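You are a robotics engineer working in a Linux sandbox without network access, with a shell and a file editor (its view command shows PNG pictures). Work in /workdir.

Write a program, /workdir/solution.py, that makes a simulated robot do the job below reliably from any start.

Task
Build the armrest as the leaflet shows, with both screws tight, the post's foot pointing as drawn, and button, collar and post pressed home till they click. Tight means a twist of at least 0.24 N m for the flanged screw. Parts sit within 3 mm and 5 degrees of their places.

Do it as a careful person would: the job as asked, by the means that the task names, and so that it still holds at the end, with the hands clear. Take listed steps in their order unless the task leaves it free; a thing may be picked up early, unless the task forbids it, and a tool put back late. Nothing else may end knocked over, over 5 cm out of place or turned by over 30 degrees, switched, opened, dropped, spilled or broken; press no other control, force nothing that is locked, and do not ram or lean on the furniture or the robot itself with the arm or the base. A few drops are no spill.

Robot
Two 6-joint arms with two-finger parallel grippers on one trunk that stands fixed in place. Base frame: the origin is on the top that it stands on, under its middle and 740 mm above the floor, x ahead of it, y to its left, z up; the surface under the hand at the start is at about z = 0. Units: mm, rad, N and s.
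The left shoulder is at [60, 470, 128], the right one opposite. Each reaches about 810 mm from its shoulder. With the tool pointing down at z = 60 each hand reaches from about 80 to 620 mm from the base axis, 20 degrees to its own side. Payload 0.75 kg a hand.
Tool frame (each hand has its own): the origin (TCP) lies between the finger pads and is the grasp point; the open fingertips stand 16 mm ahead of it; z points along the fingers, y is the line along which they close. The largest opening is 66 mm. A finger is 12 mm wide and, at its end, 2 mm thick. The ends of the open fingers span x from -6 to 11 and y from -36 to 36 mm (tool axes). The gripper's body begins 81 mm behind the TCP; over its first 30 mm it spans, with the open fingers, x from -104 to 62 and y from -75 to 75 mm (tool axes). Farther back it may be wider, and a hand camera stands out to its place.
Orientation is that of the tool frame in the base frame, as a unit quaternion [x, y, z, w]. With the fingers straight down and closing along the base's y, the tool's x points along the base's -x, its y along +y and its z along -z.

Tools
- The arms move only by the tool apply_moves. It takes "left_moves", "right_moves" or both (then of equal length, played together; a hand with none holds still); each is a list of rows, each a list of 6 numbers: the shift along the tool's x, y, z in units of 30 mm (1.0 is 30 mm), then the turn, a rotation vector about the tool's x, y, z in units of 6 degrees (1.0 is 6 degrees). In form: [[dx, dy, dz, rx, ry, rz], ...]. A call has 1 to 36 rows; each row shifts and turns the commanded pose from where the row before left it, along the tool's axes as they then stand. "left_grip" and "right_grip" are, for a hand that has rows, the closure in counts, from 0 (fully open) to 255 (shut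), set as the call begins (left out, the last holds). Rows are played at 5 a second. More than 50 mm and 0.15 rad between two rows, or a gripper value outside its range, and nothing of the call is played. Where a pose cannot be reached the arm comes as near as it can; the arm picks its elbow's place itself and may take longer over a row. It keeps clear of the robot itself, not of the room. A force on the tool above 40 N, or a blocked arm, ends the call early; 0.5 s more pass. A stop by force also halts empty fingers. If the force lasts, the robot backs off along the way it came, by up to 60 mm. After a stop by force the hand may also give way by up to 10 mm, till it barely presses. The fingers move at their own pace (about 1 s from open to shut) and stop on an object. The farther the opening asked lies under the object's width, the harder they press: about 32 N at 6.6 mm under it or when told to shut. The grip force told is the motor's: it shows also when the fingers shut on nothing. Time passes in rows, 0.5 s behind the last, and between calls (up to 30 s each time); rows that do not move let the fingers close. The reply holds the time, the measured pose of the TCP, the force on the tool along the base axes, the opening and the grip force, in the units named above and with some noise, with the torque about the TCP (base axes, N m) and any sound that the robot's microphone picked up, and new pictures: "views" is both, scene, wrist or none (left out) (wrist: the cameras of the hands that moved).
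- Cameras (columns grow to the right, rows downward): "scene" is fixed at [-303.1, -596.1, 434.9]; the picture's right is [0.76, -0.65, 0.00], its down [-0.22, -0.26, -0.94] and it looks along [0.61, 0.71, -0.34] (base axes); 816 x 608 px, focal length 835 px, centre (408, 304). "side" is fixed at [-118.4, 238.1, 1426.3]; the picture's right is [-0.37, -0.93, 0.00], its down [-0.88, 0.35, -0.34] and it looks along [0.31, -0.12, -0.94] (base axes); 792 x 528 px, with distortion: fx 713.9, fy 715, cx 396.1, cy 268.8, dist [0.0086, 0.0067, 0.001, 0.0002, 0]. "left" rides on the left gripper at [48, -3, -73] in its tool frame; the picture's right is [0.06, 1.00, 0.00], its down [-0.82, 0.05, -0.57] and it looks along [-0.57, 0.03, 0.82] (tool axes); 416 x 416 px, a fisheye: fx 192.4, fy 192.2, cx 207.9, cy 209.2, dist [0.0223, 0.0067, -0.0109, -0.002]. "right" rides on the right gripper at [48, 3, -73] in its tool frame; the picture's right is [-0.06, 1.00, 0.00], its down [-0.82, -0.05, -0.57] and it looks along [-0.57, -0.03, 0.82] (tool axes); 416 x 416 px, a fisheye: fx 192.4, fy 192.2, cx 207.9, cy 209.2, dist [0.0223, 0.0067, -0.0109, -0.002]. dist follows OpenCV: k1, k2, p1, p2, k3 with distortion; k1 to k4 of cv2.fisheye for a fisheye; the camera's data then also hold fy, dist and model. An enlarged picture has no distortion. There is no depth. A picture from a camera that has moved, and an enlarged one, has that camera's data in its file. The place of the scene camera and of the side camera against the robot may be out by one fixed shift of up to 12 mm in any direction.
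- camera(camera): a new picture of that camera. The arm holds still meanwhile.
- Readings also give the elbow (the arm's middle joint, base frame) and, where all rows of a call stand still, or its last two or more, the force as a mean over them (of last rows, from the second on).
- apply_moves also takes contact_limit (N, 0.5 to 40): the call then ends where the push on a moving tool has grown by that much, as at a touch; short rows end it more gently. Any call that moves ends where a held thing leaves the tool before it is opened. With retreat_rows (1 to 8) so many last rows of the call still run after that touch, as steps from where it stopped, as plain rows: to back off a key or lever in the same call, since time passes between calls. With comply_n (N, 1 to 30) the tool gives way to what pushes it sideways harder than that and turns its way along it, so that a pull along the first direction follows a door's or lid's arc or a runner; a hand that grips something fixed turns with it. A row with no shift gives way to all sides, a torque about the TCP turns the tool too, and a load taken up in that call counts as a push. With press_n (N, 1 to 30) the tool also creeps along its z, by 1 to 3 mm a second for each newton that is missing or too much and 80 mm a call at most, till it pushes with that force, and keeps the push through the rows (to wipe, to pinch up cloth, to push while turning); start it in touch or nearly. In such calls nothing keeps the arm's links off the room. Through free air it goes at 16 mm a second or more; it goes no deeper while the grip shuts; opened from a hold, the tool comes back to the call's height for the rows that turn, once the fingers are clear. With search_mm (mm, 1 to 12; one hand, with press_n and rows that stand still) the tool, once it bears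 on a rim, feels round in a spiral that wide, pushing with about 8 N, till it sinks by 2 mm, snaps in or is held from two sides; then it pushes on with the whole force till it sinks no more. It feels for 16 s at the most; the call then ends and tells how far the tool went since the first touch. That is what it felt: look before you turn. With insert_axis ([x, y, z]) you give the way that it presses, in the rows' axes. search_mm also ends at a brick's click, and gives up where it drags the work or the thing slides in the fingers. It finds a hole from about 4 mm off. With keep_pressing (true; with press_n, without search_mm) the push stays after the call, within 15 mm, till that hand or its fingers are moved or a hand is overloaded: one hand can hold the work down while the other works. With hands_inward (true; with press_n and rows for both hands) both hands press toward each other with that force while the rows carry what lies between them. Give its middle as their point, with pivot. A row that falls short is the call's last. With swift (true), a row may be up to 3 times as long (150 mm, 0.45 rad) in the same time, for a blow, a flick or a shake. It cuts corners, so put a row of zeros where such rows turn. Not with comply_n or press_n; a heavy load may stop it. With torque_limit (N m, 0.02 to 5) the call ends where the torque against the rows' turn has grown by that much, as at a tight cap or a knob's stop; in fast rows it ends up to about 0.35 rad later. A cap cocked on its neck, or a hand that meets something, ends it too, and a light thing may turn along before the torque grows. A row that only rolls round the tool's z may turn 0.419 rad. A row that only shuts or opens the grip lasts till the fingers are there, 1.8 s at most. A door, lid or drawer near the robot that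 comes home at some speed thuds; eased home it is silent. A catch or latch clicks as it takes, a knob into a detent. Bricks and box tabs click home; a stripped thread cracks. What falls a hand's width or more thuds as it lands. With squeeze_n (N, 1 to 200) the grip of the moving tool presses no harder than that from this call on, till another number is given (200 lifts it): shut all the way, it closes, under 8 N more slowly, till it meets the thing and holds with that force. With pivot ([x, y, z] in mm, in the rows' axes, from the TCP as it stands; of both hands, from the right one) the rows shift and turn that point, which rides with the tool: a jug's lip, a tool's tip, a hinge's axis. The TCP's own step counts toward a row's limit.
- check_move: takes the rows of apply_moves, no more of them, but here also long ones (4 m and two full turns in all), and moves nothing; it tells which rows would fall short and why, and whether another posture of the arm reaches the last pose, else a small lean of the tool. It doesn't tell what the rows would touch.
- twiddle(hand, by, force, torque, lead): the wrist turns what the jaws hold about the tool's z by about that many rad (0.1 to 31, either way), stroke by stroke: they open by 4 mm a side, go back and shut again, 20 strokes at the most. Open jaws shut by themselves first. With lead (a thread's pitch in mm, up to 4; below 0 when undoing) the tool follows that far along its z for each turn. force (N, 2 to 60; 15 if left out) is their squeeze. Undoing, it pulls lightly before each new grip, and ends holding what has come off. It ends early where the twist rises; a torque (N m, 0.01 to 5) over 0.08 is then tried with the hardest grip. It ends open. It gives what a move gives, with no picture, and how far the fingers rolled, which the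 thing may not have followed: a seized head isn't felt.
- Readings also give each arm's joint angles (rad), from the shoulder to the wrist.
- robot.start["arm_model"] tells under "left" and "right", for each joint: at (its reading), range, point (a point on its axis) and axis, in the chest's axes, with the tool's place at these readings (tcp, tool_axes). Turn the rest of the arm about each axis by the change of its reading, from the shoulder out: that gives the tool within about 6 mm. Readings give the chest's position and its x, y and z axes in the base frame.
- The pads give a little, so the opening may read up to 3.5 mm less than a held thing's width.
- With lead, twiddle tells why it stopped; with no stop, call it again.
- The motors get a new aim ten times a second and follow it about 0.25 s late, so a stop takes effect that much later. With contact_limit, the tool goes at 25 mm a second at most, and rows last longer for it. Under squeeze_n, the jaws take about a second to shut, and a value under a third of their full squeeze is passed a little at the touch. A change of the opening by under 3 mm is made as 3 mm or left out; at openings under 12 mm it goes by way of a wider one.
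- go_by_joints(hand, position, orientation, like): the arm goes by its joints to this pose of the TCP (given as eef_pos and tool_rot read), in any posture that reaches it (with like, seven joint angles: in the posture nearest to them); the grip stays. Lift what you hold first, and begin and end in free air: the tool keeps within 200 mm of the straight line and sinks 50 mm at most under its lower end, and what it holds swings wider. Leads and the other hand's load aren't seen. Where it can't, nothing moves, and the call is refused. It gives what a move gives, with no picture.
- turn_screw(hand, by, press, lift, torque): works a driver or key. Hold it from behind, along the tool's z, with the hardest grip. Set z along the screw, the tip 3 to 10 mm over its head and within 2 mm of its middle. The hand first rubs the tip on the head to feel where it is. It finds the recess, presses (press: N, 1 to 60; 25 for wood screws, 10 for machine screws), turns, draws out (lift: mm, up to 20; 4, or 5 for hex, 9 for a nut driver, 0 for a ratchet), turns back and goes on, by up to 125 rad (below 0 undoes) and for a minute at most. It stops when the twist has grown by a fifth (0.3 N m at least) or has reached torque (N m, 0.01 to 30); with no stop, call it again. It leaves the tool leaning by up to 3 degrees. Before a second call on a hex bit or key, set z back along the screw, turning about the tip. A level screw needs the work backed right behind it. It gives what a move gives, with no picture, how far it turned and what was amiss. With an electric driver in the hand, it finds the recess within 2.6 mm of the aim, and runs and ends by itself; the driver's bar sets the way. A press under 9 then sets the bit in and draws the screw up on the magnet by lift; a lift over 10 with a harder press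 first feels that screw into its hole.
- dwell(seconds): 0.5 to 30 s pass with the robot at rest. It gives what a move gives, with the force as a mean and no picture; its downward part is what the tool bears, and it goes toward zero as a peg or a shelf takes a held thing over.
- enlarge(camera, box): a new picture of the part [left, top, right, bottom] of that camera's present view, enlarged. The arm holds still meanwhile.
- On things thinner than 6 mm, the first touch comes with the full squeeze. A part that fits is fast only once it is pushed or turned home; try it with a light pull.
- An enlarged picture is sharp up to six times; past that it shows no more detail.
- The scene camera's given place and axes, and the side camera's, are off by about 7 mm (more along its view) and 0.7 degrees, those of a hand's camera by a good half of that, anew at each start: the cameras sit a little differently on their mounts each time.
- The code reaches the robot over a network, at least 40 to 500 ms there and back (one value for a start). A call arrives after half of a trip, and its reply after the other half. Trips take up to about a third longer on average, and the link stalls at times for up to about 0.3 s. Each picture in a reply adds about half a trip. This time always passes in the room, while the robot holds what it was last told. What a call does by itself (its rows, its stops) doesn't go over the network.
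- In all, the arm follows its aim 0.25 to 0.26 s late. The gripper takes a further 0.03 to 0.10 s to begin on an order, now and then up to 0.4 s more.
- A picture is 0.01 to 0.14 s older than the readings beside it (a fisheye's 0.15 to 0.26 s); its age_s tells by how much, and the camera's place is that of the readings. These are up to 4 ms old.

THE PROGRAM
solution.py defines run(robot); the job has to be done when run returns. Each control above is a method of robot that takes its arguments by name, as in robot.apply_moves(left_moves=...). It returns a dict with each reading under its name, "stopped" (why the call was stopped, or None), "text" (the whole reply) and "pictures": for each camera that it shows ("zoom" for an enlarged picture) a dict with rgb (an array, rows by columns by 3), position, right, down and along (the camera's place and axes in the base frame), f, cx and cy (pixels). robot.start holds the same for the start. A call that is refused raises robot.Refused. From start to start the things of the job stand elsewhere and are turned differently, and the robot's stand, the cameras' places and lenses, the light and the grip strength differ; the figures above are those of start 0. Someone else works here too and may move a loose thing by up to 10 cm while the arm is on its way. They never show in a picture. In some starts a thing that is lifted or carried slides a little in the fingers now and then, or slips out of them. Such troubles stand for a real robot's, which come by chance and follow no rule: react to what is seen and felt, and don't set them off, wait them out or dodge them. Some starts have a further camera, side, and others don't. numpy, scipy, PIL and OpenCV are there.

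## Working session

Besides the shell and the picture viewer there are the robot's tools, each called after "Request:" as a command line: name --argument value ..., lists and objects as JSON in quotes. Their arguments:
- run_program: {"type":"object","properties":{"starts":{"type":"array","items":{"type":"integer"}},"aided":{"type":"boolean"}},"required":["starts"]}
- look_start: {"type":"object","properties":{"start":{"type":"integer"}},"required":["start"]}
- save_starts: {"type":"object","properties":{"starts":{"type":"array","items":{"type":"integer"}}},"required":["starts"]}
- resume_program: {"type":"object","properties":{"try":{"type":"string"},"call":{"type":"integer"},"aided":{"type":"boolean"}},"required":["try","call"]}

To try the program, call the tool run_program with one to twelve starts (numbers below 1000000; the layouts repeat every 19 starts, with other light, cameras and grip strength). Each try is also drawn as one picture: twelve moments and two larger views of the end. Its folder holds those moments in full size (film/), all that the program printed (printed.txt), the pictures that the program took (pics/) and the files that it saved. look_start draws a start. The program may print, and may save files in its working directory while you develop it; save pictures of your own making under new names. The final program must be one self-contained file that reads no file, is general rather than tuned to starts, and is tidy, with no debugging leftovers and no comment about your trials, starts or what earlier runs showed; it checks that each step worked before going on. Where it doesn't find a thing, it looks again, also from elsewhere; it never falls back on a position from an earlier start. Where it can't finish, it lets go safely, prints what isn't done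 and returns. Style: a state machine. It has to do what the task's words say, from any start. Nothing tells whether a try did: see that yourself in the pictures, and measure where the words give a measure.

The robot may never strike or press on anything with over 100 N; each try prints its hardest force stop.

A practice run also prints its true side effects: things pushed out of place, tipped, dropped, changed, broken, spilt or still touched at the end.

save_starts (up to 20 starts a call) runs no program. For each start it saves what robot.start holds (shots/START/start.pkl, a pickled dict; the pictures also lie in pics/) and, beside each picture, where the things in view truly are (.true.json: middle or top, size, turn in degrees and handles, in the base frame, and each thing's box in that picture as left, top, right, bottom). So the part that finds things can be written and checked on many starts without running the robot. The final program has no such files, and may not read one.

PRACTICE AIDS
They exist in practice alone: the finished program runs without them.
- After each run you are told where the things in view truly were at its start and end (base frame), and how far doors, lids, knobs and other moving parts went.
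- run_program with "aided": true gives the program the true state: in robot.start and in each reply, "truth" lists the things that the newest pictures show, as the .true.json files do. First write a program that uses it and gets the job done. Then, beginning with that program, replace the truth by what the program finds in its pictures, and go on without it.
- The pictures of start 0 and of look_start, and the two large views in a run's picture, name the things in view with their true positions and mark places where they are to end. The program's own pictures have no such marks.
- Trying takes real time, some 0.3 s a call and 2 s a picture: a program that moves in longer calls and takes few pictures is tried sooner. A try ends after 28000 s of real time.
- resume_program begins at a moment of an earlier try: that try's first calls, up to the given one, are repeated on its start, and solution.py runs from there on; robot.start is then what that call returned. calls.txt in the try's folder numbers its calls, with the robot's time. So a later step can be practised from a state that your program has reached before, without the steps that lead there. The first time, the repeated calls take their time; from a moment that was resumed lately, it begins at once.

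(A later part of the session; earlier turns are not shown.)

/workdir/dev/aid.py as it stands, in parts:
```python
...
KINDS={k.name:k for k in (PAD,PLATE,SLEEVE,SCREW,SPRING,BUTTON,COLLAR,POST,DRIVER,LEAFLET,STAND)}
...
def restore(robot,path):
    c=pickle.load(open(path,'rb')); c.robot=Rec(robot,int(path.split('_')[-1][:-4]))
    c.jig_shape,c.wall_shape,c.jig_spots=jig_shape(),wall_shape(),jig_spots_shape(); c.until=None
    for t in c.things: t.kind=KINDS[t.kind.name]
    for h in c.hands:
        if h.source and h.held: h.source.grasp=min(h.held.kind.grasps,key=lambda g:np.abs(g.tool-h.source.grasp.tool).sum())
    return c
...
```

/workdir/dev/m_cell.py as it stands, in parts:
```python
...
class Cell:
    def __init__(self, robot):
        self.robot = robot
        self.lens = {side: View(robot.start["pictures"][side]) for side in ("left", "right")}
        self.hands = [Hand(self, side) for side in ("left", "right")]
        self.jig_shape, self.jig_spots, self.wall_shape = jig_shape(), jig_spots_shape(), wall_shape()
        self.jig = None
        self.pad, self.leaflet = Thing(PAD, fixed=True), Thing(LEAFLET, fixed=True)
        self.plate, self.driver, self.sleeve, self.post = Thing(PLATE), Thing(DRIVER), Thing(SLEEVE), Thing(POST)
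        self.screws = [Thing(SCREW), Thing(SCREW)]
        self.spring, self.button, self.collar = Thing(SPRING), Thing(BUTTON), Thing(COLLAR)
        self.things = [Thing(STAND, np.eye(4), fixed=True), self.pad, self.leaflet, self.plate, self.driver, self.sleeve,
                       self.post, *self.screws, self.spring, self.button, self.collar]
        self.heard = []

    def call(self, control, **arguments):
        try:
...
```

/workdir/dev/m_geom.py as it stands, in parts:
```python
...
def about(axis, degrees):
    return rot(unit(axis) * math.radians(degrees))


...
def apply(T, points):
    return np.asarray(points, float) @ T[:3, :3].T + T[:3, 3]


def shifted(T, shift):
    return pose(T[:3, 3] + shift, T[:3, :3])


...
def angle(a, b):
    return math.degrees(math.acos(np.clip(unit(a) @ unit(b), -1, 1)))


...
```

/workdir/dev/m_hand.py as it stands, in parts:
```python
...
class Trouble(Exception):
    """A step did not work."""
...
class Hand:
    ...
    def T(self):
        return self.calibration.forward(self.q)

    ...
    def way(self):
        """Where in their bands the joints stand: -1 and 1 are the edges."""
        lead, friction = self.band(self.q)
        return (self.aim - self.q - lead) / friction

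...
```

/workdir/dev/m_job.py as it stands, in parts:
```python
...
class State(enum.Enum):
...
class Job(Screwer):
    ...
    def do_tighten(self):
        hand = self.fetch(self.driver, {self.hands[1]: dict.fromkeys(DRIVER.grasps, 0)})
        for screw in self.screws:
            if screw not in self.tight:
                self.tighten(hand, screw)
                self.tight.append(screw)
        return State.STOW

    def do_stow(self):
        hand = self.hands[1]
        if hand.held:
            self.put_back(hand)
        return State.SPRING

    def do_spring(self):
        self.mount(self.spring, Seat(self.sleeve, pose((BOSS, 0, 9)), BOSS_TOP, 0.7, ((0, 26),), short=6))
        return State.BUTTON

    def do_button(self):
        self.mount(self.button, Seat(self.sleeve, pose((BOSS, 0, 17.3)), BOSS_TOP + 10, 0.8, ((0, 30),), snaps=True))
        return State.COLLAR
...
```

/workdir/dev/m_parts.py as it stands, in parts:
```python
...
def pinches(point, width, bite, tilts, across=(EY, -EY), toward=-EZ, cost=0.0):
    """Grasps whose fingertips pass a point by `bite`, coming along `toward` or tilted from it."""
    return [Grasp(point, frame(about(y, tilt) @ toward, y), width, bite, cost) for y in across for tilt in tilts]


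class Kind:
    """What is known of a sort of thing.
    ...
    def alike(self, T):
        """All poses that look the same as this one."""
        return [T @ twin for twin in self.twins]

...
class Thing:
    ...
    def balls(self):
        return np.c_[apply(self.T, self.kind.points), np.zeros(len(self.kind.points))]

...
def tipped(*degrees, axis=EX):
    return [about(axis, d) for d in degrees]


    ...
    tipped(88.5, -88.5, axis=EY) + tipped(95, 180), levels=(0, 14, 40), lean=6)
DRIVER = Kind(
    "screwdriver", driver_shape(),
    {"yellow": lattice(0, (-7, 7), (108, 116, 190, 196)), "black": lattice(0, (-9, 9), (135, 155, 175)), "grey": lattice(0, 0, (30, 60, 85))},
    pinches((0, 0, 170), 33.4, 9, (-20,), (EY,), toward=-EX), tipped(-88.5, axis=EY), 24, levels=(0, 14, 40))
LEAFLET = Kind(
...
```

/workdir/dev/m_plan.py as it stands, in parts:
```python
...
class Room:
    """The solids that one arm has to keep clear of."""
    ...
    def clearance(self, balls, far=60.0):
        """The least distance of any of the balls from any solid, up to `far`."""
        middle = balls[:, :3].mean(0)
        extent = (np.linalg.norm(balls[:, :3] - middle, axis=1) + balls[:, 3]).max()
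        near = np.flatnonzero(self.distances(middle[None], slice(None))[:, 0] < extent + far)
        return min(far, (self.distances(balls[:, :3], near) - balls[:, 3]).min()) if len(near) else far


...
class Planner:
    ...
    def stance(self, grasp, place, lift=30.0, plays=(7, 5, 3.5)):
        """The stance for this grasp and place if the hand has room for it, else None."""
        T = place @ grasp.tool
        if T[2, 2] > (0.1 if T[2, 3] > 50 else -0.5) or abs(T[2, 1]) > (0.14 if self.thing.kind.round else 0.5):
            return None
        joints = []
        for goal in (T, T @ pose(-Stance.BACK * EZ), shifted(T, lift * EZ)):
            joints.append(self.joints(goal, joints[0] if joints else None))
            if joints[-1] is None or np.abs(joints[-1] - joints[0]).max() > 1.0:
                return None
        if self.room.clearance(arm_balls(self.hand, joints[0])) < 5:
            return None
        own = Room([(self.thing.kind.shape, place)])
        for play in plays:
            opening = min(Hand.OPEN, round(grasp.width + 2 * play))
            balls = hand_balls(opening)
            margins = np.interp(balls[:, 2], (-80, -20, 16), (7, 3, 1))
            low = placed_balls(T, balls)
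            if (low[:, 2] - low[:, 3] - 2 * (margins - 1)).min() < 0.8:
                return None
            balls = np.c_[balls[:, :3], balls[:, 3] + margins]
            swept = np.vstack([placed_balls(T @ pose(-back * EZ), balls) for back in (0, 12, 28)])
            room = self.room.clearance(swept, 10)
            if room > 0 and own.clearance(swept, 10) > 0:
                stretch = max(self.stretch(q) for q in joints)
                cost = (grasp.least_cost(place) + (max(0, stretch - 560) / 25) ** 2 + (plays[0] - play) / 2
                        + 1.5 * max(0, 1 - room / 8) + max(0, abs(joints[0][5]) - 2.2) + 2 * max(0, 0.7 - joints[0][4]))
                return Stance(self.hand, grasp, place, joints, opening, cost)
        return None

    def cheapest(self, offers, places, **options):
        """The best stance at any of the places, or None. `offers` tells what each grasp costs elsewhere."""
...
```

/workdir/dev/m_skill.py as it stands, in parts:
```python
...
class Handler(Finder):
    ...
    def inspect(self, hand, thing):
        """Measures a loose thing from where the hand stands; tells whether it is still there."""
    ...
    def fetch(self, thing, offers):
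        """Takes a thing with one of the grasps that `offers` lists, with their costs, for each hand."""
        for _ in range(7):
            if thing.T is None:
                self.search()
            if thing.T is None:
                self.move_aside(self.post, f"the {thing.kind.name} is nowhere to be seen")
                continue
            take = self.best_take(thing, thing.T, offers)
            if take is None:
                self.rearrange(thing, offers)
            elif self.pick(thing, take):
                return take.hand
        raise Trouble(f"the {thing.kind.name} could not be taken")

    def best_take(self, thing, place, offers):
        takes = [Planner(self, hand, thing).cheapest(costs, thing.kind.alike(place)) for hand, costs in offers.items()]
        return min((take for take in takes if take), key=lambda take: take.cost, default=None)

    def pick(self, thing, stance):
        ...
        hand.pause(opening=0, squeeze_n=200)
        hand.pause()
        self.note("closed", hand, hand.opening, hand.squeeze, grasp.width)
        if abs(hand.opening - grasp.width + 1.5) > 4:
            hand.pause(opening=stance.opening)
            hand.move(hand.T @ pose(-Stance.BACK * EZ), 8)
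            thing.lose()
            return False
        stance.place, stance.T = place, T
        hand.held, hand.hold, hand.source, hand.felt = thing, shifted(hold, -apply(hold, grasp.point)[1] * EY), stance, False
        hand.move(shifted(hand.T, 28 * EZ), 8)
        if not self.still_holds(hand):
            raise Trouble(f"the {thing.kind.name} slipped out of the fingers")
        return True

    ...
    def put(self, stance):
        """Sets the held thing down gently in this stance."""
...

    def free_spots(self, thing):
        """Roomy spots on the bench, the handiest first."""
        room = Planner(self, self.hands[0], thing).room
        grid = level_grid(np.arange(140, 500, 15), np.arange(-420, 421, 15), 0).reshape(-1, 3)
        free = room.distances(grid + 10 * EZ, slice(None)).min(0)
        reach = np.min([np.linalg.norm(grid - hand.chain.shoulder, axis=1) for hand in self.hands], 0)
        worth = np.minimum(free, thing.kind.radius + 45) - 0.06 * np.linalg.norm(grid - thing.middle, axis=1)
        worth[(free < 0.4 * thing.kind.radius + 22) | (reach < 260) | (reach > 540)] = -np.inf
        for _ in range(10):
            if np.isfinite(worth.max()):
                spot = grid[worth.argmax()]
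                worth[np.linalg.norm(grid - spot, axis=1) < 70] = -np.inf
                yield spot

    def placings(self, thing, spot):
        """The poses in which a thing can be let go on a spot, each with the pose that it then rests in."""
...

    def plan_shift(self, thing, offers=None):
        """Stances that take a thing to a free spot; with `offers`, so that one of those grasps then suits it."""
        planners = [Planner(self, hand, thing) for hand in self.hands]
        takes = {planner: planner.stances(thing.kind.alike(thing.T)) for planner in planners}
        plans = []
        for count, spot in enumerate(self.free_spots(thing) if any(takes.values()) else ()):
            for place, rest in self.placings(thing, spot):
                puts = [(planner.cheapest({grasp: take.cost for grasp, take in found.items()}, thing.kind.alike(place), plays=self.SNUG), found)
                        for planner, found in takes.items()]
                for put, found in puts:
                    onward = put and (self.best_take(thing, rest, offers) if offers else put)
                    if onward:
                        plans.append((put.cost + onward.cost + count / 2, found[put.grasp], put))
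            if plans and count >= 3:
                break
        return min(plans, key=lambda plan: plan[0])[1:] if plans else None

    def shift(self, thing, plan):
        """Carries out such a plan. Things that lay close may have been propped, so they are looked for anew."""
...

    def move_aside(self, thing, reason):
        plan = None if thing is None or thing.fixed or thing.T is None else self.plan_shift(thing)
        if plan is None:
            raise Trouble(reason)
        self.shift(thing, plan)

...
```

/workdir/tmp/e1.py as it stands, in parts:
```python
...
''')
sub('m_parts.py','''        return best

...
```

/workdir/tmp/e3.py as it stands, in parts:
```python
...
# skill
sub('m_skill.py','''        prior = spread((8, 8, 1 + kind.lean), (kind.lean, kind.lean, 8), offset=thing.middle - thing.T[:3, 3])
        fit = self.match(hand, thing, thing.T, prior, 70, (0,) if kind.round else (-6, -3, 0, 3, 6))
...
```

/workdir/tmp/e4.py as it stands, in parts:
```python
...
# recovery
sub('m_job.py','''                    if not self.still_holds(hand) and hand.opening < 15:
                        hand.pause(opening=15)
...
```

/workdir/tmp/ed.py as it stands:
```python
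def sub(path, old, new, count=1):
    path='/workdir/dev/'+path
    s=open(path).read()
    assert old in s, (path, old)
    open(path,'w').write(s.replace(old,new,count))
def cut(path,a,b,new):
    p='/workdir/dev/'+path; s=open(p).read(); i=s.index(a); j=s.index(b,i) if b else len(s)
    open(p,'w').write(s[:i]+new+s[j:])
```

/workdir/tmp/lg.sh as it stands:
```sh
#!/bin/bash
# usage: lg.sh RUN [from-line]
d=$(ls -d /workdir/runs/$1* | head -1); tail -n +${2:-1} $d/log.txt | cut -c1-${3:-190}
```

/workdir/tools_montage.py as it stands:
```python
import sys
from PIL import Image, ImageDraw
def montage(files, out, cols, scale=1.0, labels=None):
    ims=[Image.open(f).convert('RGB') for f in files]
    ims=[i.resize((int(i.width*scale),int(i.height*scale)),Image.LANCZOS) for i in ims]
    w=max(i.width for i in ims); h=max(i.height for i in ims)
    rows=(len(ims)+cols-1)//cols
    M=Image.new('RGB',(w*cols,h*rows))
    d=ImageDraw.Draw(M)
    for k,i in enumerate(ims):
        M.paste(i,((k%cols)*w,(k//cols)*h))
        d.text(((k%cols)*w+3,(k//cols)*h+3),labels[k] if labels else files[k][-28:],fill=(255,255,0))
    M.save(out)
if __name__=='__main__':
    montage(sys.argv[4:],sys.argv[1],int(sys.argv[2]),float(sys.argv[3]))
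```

```bash
cd /workdir; L=runs/046_start0/log.txt; n=$(grep -n "checkpoint 140" $L | cut -d: -f1); tmp/lg.sh 046 $n 140 | grep -v "stroke\|refit r pad\|refit l pad" | sed 's/ sc 0.00//' | head -75; grep stroke $L | awk '{printf "%s%s ", $4,$5}'
```

```text
checkpoint 140 INSERT real 192 cpu 42
140 194s pick r screw 20 0.81 1.31 34
145 214s inspect r screw sh 0.93 n 138 sc 1.81 moved [-1.1 -0.2 0.3 -0.3 0.3 3.3] p [357.8 -201.0 7.6] tilt 0 ERR [-0.42 0.10 -1.45] yaw -15
147 218s at grasp r [-0.25 0.24 -0.24] [-1.30 -0.50 1.60]
149 220s closed r 18.50 32.10 20
150 222s leave r 0.04 0.75 28
155 228s hold r screw sh 0.94 n 104 moved [0.24 0.08 0.75 0.77 -1.89 -0.02] p [334.0 -58.6 85.6] tilt 2 ERR [0.81 0.54 -0.36] yaw 85
158 233s hold r screw sh 0.95 n 113 moved [0.12 0.12 -0.44 -0.38 0.14 0.01] p [334.9 -59.8 62.8] tilt 0 ERR [0.69 0.35 -1.20] yaw 85
160 236s felt r 0.28 [0.1 -1.5 9.6]
167 244s lowered r -1.33 [-3.3 -5.5 2.9] [0.5 0.7 -5.4]
172 248s confirm r screw sh 0.94 n 141 moved [0.50 -0.01 1.11 -0.51 -1.28 -0.00] p [334.7 -60.3 53.7] tilt 1 ERR [-0.43 -0.20 -0.35]
172 248s refit r screw sh 0.95 n 145 moved [0.60 0.31 0.00 -0.01 -0.01 0.00] p [334.8 -60.0 52.5] tilt 0 ERR [-0.33 0.12 -1.45] yaw 
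172 248s state  INSERT
checkpoint 172 INSERT real 247 cpu 52
172 248s pick l screw 20 8.75 1.75 34
177 258s inspect l screw sh 0.96 n 152 sc 1.94 moved [-0.1 0.6 -0.2 2.1 -2.1 -0.0] p [459.2 51.8 7.9] tilt 0 ERR [-0.00 -0.11 -1.14] yaw 33 
182 265s at grasp l [-0.55 0.21 -0.02] [0.00 -0.60 1.60]
184 267s closed l 18.50 31.80 20
185 269s leave l 10.03 1.07 28
190 276s hold l screw sh 0.87 n 103 moved [-1.3 -1.6 0.8 -0.6 2.0 -0.0] p [333.8 108.5 85.6] tilt 2 ERR [-1.4 -1.4 -2.4] yaw -99 til
193 280s hold l screw sh 0.93 n 112 moved [0.20 0.33 0.33 0.80 -0.50 0.03] p [333.8 109.6 61.6] tilt 1 ERR [-1.36 -0.31 -1.39] yaw -
195 284s felt l 0.85 [-2.2 4.0 9.7]
204 292s lowered l -0.14 [0.00 0.90 1.90] [-1.0 0.6 -4.2]
209 297s confirm l screw sh 0.99 n 157 moved [-1.18 0.13 0.60 -1.07 1.68 -0.00] p [332.6 109.9 52.9] tilt 2 ERR [-0.59 0.03 -1.08] y
209 297s refit l screw sh 0.92 n 149 moved [-1.24 -0.00 0.01 -0.02 0.03 -0.00] p [332.5 109.8 52.3] tilt 0 ERR [-0.65 -0.10 -1.67] y
209 297s state  RUN_DOWN
checkpoint 209 RUN_DOWN real 306 cpu 57
215 306s refit r screw sh 0.97 n 150 moved [-0.13 0.63 0.02 -0.01 -0.01 0.00] p [334.7 -59.3 52.6] tilt 0 ERR [-0.47 0.75 -1.43] yaw
242 364s refit r screw sh 0.98 n 151 moved [-0.34 0.01 0.01 -0.01 -0.02 0.00] p [334.4 -59.3 50.5] tilt 0 ERR [0.19 -0.24 -0.48] yaw
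272 422s refit r screw sh 0.96 n 148 moved [0.75 -0.05 0.00 -0.00 -0.02 0.00] p [335.1 -59.4 48.3] tilt 0 ERR [-0.06 -0.29 -0.74] ya
285 450s refit r screw sh 0.99 n 155 moved [-0.35 0.26 0.00 0.00 -0.01 0.00] p [334.8 -59.1 47.0] tilt 0 ERR [-0.41 0.98 -1.04] yaw 
311 495s refit r screw sh 0.92 n 51 moved [0.09 0.24 -0.00 0.00 -0.00 0.00] p [334.9 -58.9 46.4] tilt 0 ERR [-0.32 0.22 -0.60] yaw -
317 502s refit l screw sh 0.93 n 144 moved [1.96 0.66 0.02 -0.02 0.00 0.00] p [334.5 110.5 52.4] tilt 0 ERR [0.30 -0.44 -0.65] yaw -
346 562s refit l screw sh 0.93 n 145 moved [0.06 -1.30 0.03 -0.02 0.01 -0.00] p [334.5 109.2 50.2] tilt 0 ERR [0.36 0.25 -0.85] yaw 
374 618s refit l screw sh 0.89 n 138 moved [0.60 -0.91 0.02 -0.02 0.00 0.00] p [335.1 108.2 47.3] tilt 0 ERR [-0.04 -0.66 -1.74] yaw
404 677s refit l screw sh 0.89 n 98 moved [0.14 0.45 0.00 -0.04 -0.00 0.00] p [335.3 108.7 46.4] tilt 0 ERR [0.10 -0.21 -0.60] yaw 2
416 694s refit l screw sh 0.93 n 94 moved [-0.27 -0.15 0.01 -0.03 0.00 0.00] p [335.0 108.5 46.4] tilt 0 ERR [-0.17 -0.37 -0.59] yaw
416 694s state  TIGHTEN
checkpoint 416 TIGHTEN real 861 cpu 61
416 694s pick r screwdriver 33.40 18.50 0.55 47
421 702s inspect r screwdriver sh 0.87 n 544 sc 1.79 moved [1.5 -0.4 -2.9 -0.1 -0.1 -0.2] p [423.0 -293.2 12.0] tilt 89 ERR [-1.2 0.9 -3.0] 
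423 706s at grasp r [-0.33 -0.16 -0.63] [0.0 1.2 3.4]
425 708s closed r 32.00 32.10 33.40
426 710s turns r 55 -50 4.12
  [427 apply_moves] stopped in row 5 (right hand): the held thing left the tool; the commanded pose is now the measured one None
427 TROUBLE TIGHTEN m_hand.Stopped: the right hand was stopped: stopped in row 5 (right hand): the held thing left the tool; the commanded p
439 725s large  screwdriver sh 0.98 n 660 sc 1.75 moved  p [423.0 -270.6 14.0] tilt 89 ERR [-3.2 -3.5 1.0] yaw -12 tilt 79 z -12.0 #54
439 725s pick r screwdriver 33.40 18.50 1.43 47
443 733s inspect r screwdriver sh 0.88 n 547 sc 1.78 moved [6.1 -1.3 -5.2 0.2 -0.9 1.2] p [429.1 -271.9 9.8] tilt 89 ERR [3.0 -4.8 -3.2] yaw
443 733s pick r button 27 0.01 0.00 41
447 738s inspect r button sh 0.96 n 215 sc 1.93 moved [0.46 -0.55 0.46 0.02 0.25 -0.04] p [312.1 -193.0 10.9] tilt 0 ERR [-0.09 0.08 -0.06] 
450 743s at grasp r [0.36 -1.00 -0.77] [1.2 0.9 2.2]
452 745s closed r 25.50 32.10 27
457 749s hold r button sh 0.91 n 119 moved [0.54 -0.02 0.36 -0.05 -0.05 -0.00] p [290.9 -195.2 43.7] tilt 0 ERR [0.77 -0.07 0.71] ya
459 753s put r button [-1.04 0.73 0.62] [2.0 -1.0 7.5]
473 768s examine r [289.1 -193.6 10.0] 2.00 but0:2.04 but1:1.65 but2:1.24 ERR [0.20 0.17 -0.46] yaw -7 tilt 0 z 0.0 #58
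473 768s pick r button 27 0.15 0.00 41
477 776s inspect r button sh 0.96 n 218 sc 1.94 moved [0.52 -0.35 0.47 -0.10 0.34 -0.03] p [288.9 -194.3 11.0] tilt 0 ERR [0.73 -0.18 0.02] 
479 780s at grasp r [0.53 -0.09 0.23] [0.3 1.0 2.4]
481 783s closed r 25.50 31.90 27
486 786s hold r button sh 0.93 n 124 moved [0.32 -0.05 0.84 0.08 -0.07 -0.00] p [275.2 -195.3 42.3] tilt 0 ERR [1.00 -0.17 0.25] yaw
488 790s put r button [-0.09 0.82 0.02] [-0.6 0.3 6.7]
502 805s examine r [274.8 -193.4 10.0] 2.00 but0:2.07 but1:1.65 but2:1.16 ERR [-0.04 -0.00 -0.15] yaw -8 tilt 0 z 0.0 #61
502 805s pick r button 27 0.15 0.00 41
506 813s inspect r button sh 0.95 n 214 sc 1.93 moved [0.40 -0.09 0.13 -0.10 0.27 0.48] p [274.5 -194.2 11.0] tilt 0 ERR [0.36 -0.10 -0.02] 
508 817s at grasp r [1.14 0.47 0.90] [1.10 1.10 2.00]
510 819s closed r 25.50 31.90 27
515 823s hold r button sh 0.94 n 131 moved [0.25 -0.06 0.21 -0.09 -0.23 0.00] p [274.5 -194.8 40.2] tilt 0 ERR [0.28 0.30 0.17] yaw 
517 827s put r button [1.03 -0.30 0.23] [0.5 0.6 3.0]
531 842s examine r [276.1 -194.9 10.0] 2.00 but0:2.05 but1:1.66 but2:1.23 ERR [0.27 0.72 -0.08] yaw -8 tilt 0 z 0.0 #64
531 842s pick r button 27 0.16 0.00 41
535 850s inspect r button sh 0.96 n 217 sc 1.94 moved [0.46 -0.14 0.04 -0.13 0.21 -0.02] p [275.9 -195.5 11.0] tilt 0 ERR [0.73 0.58 -0.04] 
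537 854s at grasp r [0.53 0.36 0.21] [0.9 0.3 3.8]
539 856s closed r 25.50 32.60 27
544 860s hold r button sh 0.96 n 130 moved [-0.05 -0.06 0.24 -0.30 0.22 0.00] p [274.4 -196.2 41.3] tilt 0 ERR [0.25 -0.07 0.33] yaw
r60.18 r59.95 r59.54 r59.31 r59.42 r58.79 r58.58 r58.49 r58.14 r57.66 r57.65 r57.40 r57.22 r56.90 r56.73 r56.30 r56.02 r55.89 r55.29 r55.24 r54.81 r54.60 r53.97 r53.61 r53.39 r53.23 l56.39 l56.36 l55.88 l55.74 l55.27 l54.90 l54.70 l54.20 l54.19 l53.72 l53.44 l53.27 l52.90 l52.66 l52.39 l52.29 l51.68 l51.30 l51.32 l51.13 l50.75 l50.41 l50.03 l49.46 l49.02 l48.92 l49.12 
```

```bash
cd /workdir; grep -E "^(42[2-9]|43[01]) " runs/046_start0/trace.txt | cut -c1-220; ls runs/046_start0/film; sed -n 421,430p runs/046_start0/calls.txt; ls runs/046_start0/n05[2-6]*; python tools_montage.py tmp/o.png 2 0.8 runs/046_start0/n053* runs/046_start0/n055* 
```

```text
422 r  5 move       da  -26   71   17  -37  -85   29 |dq  -21   68   19  -33  -88   25 |a-q    5    5    3  -15   -8   17 |ld    7  -17    1   -9   -7   11 | [357.2 -264.5 20.6] [1.1 1.4 2.4] -0.06 47.0
423 r  5 move       da  -13   41    5  -21  -43   16 |dq  -12   45    1  -21  -38   19 |a-q    5    0    7  -15  -13   13 |ld    7  -18    1  -11   -8   10 | [362.6 -266.8 4.5] [0.0 1.2 3.4] -0.07 47.0
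424 r  1 pick       da    0    0    0    0    0    0 |dq   -0    3    1   -5   -2    5 |a-q    5   -3    6  -10  -12    8 |ld    7  -18    1  -11   -8   10 | [362.8 -267.5 3.4] [-0.6 0.1 4.3] -0.08 32.0
425 r  1 pick       da    0    0    0    0    0    0 |dq    0   -1    0   -1   -0    0 |a-q    5   -2    5   -9  -12    8 |ld    7  -18    1  -11   -8   10 | [362.9 -267.6 3.6] [-0.4 1.0 7.6] -0.11 32.0
426 r  6 move       da    0  -94  -39   35   89  -51 |dq   -0  -58  -31   34   84  -51 |a-q    5  -38   -3   -8   -6    8 |ld    7  -18    2  -11   -9   11 | [515.9 -335.6 36.8] [-0.1 -0.6 -5.1] 0.03 32.0
427 r 23 drive      da   -7 -100 -185  117  304 -116 |dq   -2 -138 -188  109  298 -108 |a-q    0    0    0    0    0    0 |ld    7  -18    1  -11   -9   11 | [511.9 -334.2 130.3] [0.00 0.50 -0.20] -0.02 0.0
428 l  1 recover    da   -0    4    4    0   -4    2 |dq    1   -0    2   -2   -2    0 |a-q    1  -13  -13    2    7   -0 |ld    3  -13  -12    0    5    0 | [332.8 382.4 233.3] [-1.40 1.00 -0.20] 0.03 31.5
429 r  1 recover    da    8  -18    1  -12   -9   12 |dq    5   -1    0   -7   -4   10 |a-q    2  -17    1   -4   -6    1 |ld    7  -18    1  -11   -9   11 | [512.0 -333.2 132.4] [2.2 2.0 -0.8] -0.06 0.0
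430 r  1 recover    da    0    0    0    0    0    0 |dq    0   -0    0   -0   -2   -1 |a-q    2  -16    1   -3   -4    2 |ld    7  -18    1  -11   -9   11 | [361.9 -259.4 130.6] [3.0 2.4 0.0] -0.08 15.0
00_0s.png
01_49s.png
02_86s.png
03_112s.png
04_160s.png
05_232s.png
06_322s.png
07_449s.png
08_617s.png
09_721s.png
10_849s.png
11_960s.png
421 702.0 s enlarge
422 704.4 s apply_moves
423 706.1 s apply_moves
424 707.4 s apply_moves
425 708.3 s apply_moves
426 710.1 s apply_moves
427 713.0 s apply_moves
428 713.8 s apply_moves
429 714.7 s apply_moves
430 715.8 s apply_moves
runs/046_start0/n052_refit.jpg
runs/046_start0/n053_inspect.jpg
runs/046_start0/n055_inspect.jpg
runs/046_start0/n056_inspect.jpg
```

View /workdir/tmp/o.png

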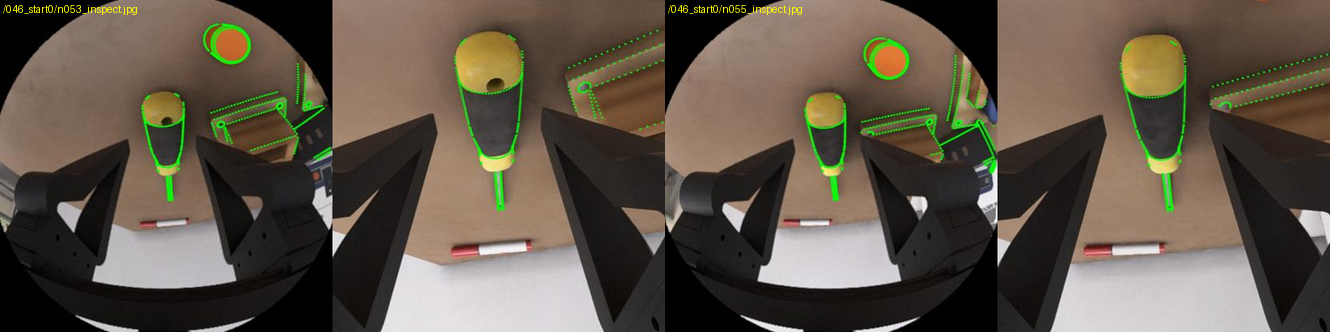

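```bash
cd /workdir; cat tmp/t50.py; cat > tmp/e5.py <<'EOF'
import sys,re; sys.path.insert(0,'/workdir/tmp')
from ed import *
sub('m_parts.py','''    pinches((0, 0, 170), 33.4, 9, (-20,), (EY,), toward=-EX), tipped(-88.5, axis=EY), 24, levels=(0, 14, 40))''','''    DRIVING + [grasp for height, width in ((188, 34), (160, 33), (135, 29), (110, 27))
               for grasp in pinches((0, 0, height), width, 5, (0, 30, -30), (EY,), -EX, 2)],
    tipped(-88.5, axis=EY), 24, levels=(0, 14, 40))''')
sub('m_parts.py','''DRIVER = Kind(''','''DRIVING = [grasp for height, bite, cost in ((170, 9, 0), (170, 5, 1), (155, 7, 1.5))
           for grasp in pinches((0, 0, height), 33.2, bite, (-20,), (EY,), -EX, cost)]
DRIVER = Kind(''')
sub('m_plan.py','abs(T[2, 1]) > (0.14 if self.thing.kind.round else 0.5):','abs(T[2, 1]) > 0.52:')
sub('m_cell.py','''        self.heard = []
''','''        self.heard = []
        self.home = None        # where the screwdriver lay when it was first taken
''')
sub('m_skill.py','''        stance.place, stance.T = place, T
''','''        stance.place, stance.T = place, T
        if thing is self.driver and self.home is None:
            self.home = place
''')
sub('m_skill.py','''                self.move_aside(self.post, f"the {thing.kind.name} is nowhere to be seen")
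                continue
''','''                if not self.move_aside(self.post):
                    raise Trouble(f"the {thing.kind.name} is nowhere to be seen")
                continue
''')
sub('m_skill.py','''    def free_spots(self, thing):
        """Roomy spots on the bench, the handiest first."""''','''    def free_spots(self, thing, shun=None):
        """Roomy spots on the bench, the handiest first, and none near the thing to shun."""''')
sub('m_skill.py','''        for _ in range(10):
            if np.isfinite''','''        if shun:
            worth[np.linalg.norm(grid - shun.middle, axis=1) < thing.kind.radius + shun.kind.radius + 70] = -np.inf
        for _ in range(10):
            if np.isfinite''')
sub('m_skill.py','def plan_shift(self, thing, offers=None):','def plan_shift(self, thing, offers=None, shun=None):')
sub('m_skill.py','enumerate(self.free_spots(thing) if any','enumerate(self.free_spots(thing, shun) if any')
cut('m_skill.py','    def move_aside(',None,'''    def move_aside(self, thing, shun=None):
        """Tells whether there was a way to take a thing elsewhere."""
        plan = None if thing.fixed or thing.T is None else self.plan_shift(thing, shun=shun)
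        if plan:
            self.shift(thing, plan)
        return plan is not None

    def hinders(self, other, thing):
        """Whether a thing could be taken somehow if the other were not there."""
        T, other.T = other.T, None
        free = self.best_take(thing, thing.T, {hand: dict.fromkeys(thing.kind.grasps, 0) for hand in self.hands})
        other.T = T
        return free is not None

    def rearrange(self, thing, offers):
        """Lays a thing so that it can be taken as needed, or clears away the part that is in the way."""
        plan = self.plan_shift(thing, offers)
        if plan:
            return self.shift(thing, plan)
        gaps = {other: Room([(other.kind.shape, other.T)]).clearance(thing.balls(), 90)
                for other in self.things if other is not thing and not other.fixed and other.T is not None}
        for other in sorted(gaps, key=gaps.get):
            if gaps[other] < 80 and (gaps[other] < 4 or self.hinders(other, thing)) and self.move_aside(other, thing):
                return None
        if not self.move_aside(thing):
            raise Trouble(f"no hand can take the {thing.kind.name} as it lies")
        return None

    def homes(self):
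        """Poses that count as the screwdriver's place, in groups, the nearest first."""
        for far in (0, 12, 25):
            yield [T for way in range(0, 360, 45 if far else 360) for T in DRIVER.alike(shifted(self.home, far * about(EZ, way) @ EX))]

    def put_back(self, hand):
        """Sets the held thing down: the screwdriver in its place, a part where it was taken or on a free spot."""
        thing, stance = hand.held, hand.source
        if thing is self.driver:
            groups = self.homes()
        elif apply(stance.place, thing.kind.points)[:, 2].min() > 30:
            groups = ([T for place, _ in self.placings(thing, spot) for T in thing.kind.alike(place)] for spot in self.free_spots(thing))
        else:
            groups = ()
        puts = (Planner(self, hand, thing).cheapest({stance.grasp: 0}, places, plays=self.SNUG) for places in groups)
        self.put(next((put for put in puts if put), stance))
''')
sub('m_job.py','dict.fromkeys(DRIVER.grasps, 0)','dict.fromkeys(DRIVING, 0)')
cut('m_job.py','    def do_stow(','    def do_spring(','''    def do_stow(self):
        hand = self.hands[1]
        if not hand.held:
            self.fetch(self.driver, {hand: dict.fromkeys(DRIVER.grasps, 0)})
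        self.put_back(hand)
        if not self.inspect(hand, self.driver):
            raise Trouble("the screwdriver is not where it was laid")
        if np.linalg.norm(self.driver.middle - apply(self.home, DRIVER.middle)) > 35 or angle(self.driver.T[:3, 2], self.home[:3, 2]) > 18:
            raise Trouble("the screwdriver is not back in its place")
        return State.SPRING

''')
sub('aid.py','''    for t in c.things: t.kind=KINDS[t.kind.name]''','''    for t in c.things: t.kind=KINDS[t.kind.name]
    c.__dict__.setdefault('home',None)''')
EOF
python tmp/e5.py; cat > solution.py <<'EOF'
import sys; sys.path.insert(0,'/workdir/dev')
from aid import *
def run(robot):
    job=restore(robot,'/workdir/runs/046_start0/ck_416.pkl'); job.TRIES=3; job.run()
EOF
```

```text
import sys; sys.path.insert(0,'/workdir/dev')
from fake import *
class Plan(Job):
    def note(s,*a): pass
    def find_studs(s): pass
    def search(s,*a): pass
    def pick(s,thing,take): s.take=take; return True
    def shift(s,thing,p):
        s.line+=f' <{thing.kind.name[:3]} {p[0].hand.side[0]}{tl(p[0])}/{tl(p[1])} z{p[0].grasp.point[2]:.0f} to {fmt(p[1].place[:2,3].round())} tilt {angle(p[1].place[:3,2],EZ):.0f}>'
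        thing.T=p[1].place
        if thing.kind is SCREW and angle(thing.T[:3,2],EZ)>70: thing.T=pose(thing.middle*(1,1,0),about(EZ,heading(thing.T[:3,2])+90))@SCREW.rests[1]
    def mount(s,thing,seat):
        t0=time.time(); leaves=s.leaves(thing,seat); offers=s.offers(leaves)
        try:
            s.fetch(thing,offers); take=s.take
            lv=leaves[take.hand][take.grasp]; s.line+=f' {thing.kind.name[:3]}:{take.hand.side[0]}{tl(take)}/{tl(lv)}({take.cost:.0f})'
        except Trouble as e: s.line+=f' {thing.kind.name[:3]}:NONE{[len(v) for v in leaves.values()]}'
        if time.time()-t0>3: s.line+='[%.0fs]'%(time.time()-t0)
        thing.T=seat.T; thing.fixed=True
tl=lambda st:'%.0f'%angle(st.T[:3,2],-EZ)
for n in range(int(sys.argv[1]),19,2):
    c=fake_job(n); c.__class__=Plan; c.line=f'{n:2d}'
    if c.missing(): print(n,'missing',[t.kind.name for t in c.missing()]); continue
    for f in (c.do_plate,c.do_sleeve,c.do_insert,c.do_insert): f()
    h=c.hands[1]; take=c.best_take(c.driver,c.driver.T,{h:dict.fromkeys(DRIVER.grasps,0)}); c.line+=' drv:'+('%.0f'%take.cost if take else 'NONE')
    h.held,h.hold=c.driver,inv(DRIVER.grasps[0].tool)
    for sc in c.screws:
        try: c.line+=' %d'%c.widest_swing(h,apply(sc.T,(0,0,10)))
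        except Trouble: c.line+=' NOSWING'
    h.held=None
    for f in (c.do_spring,c.do_button,c.do_collar,c.do_post): f()
    print(c.line,flush=True)
```

Request:
resume_program --try "046_start0" --call 416 --aided true

```text
start 0: the program ran to its end; ended at 1083 s after 293 calls; force stops 3, the hardest at 54 N; side effects: ar sleeve is still touched; ar button is still touched; picture: runs/047_start0/film.png
truly, at the start (base frame, mm): backing plate middle [335.0, 240.0, 24.0], turned 0.0 degrees; arm sleeve middle [313.0, 434.0, 50.0], turned 164.0 degrees; button spring middle [269.0, 114.0, 13.0], turned -168.0 degrees; flanged screw middle [470.0, 62.0, 9.0], turned 33.0 degrees; flanged screw middle [369.0, -191.0, 9.0], turned -156.0 degrees; height button middle [323.0, -183.0, 11.0], turned -7.0 degrees; guide collar middle [120.0, -142.0, 9.0], turned 159.0 degrees; arm post middle [483.0, -111.0, 24.0], turned 1.0 degrees; arm pad middle [345.0, 35.0, 31.0], turned -90.0 degrees; cross screwdriver middle [435.0, -284.0, 15.0], turned -24.0 degrees; leaflet middle [629.0, 75.0, 133.0], turned -90.0 degrees
truly, at the end (base frame, mm): backing plate middle [328.0, -416.0, 197.0], turned -161.0 degrees; arm sleeve middle [341.0, -406.0, 245.0], turned -161.0 degrees; button spring middle [287.0, -427.0, 235.0], turned 169.0 degrees; flanged screw middle [405.0, -388.0, 176.0], turned -42.0 degrees; flanged screw middle [253.0, -441.0, 230.0], turned 137.0 degrees; height button middle [287.0, -427.0, 242.0], turned -116.0 degrees; guide collar middle [120.0, -142.0, 9.0], turned 159.0 degrees; arm post middle [483.0, -111.0, 24.0], turned 1.0 degrees; arm pad middle [324.0, -417.0, 188.0], turned -161.0 degrees; cross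 screwdriver middle [435.0, -276.0, 12.0], turned -18.0 degrees; insulating tape middle [635.0, 515.0, 10.0], turned -90.0 degrees; marker pen middle [655.0, -405.0, 9.0], turned -105.0 degrees; leaflet middle [629.0, 75.0, 133.0], turned -90.0 degrees
tightening the screws: the right hand was stopped: stopped in row 5 (right hand): the held thing left the tool; the commanded pose is now the measured one
pressing the button home: the button did not click home
pressing the button home: the right hand cannot move there in a line
pressing the button home: the button did not click home
freeing the right hand: the right hand was stopped: stopped in row 21 (right hand): the force on the tool passed its limit at 42 N (the readings are from after the stop); the commanded pose is now the measured one
freeing the right hand: the right hand was stopped: stopped in row 4 (right hand): the force on the tool passed its limit at 54 N (the readings are from after the stop); the commanded pose is now the measured one
freeing the right hand: the right hand was stopped: stopped in row 4 (right hand): the force on the tool passed its limit at 54 N (the readings are from after the stop); the commanded pose is now the measured one
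Not done: pressing the button home; pressing the collar home; pressing the post home
```

```bash
cd /workdir; tmp/lg.sh 047 1 150 | grep -E "checkpoint|TROUBLE|\[[0-9]+ "
```

```text
  [427 apply_moves] stopped in row 5 (right hand): the held thing left the tool; the commanded pose is now the measured one None
427 TROUBLE TIGHTEN m_hand.Stopped: the right hand was stopped: stopped in row 5 (right hand): the held thing left the tool; the commanded pose is now
checkpoint 518 STOW real 774 cpu 9
checkpoint 528 SPRING real 790 cpu 11
checkpoint 563 BUTTON real 836 cpu 16
599 TROUBLE BUTTON m_hand.Trouble: the button did not click home ['run', 'do_button', 'mount', 'press_home']
  [646 apply_moves] None snap
648 TROUBLE BUTTON m_hand.Trouble: the right hand cannot move there in a line ['run', 'do_button', 'mount', 'release', 'move']
697 TROUBLE BUTTON m_hand.Trouble: the button did not click home ['run', 'do_button', 'mount', 'press_home']
  [701 apply_moves] stopped in row 21 (right hand): the force on the tool passed its limit at 42 N (the readings are from after the stop); the command
  [704 apply_moves] stopped in row 4 (right hand): the force on the tool passed its limit at 54 N (the readings are from after the stop); the commande
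  [707 apply_moves] stopped in row 4 (right hand): the force on the tool passed its limit at 54 N (the readings are from after the stop); the commande
  [709 apply_moves] None pop
```

```bash
cd /workdir; ls; wc -l dev/*.py; cat solution.py
```

```text
build.py
dev
pics
runs
shots
solution.py
start0
tmp
tools_montage.py
    98 dev/aid.py
    40 dev/ba2.py
    45 dev/basic.py
    29 dev/fake.py
    26 dev/fl.py
    76 dev/m_cell.py
   186 dev/m_find.py
   104 dev/m_geom.py
   404 dev/m_hand.py
   146 dev/m_job.py
    83 dev/m_kin.py
    76 dev/m_move.py
   143 dev/m_parts.py
   199 dev/m_plan.py
   164 dev/m_screw.py
   212 dev/m_shapes.py
   226 dev/m_skill.py
   136 dev/m_stock.py
   400 dev/m_vision.py
   154 dev/m_work.py
    31 dev/mover.py
    73 dev/param.py
    29 dev/sv.py
    23 dev/trace.py
    36 dev/util.py
  3139 total
import sys; sys.path.insert(0,'/workdir/dev')
from aid import *
def run(robot):
    job=restore(robot,'/workdir/runs/046_start0/ck_416.pkl'); job.TRIES=3; job.run()
```

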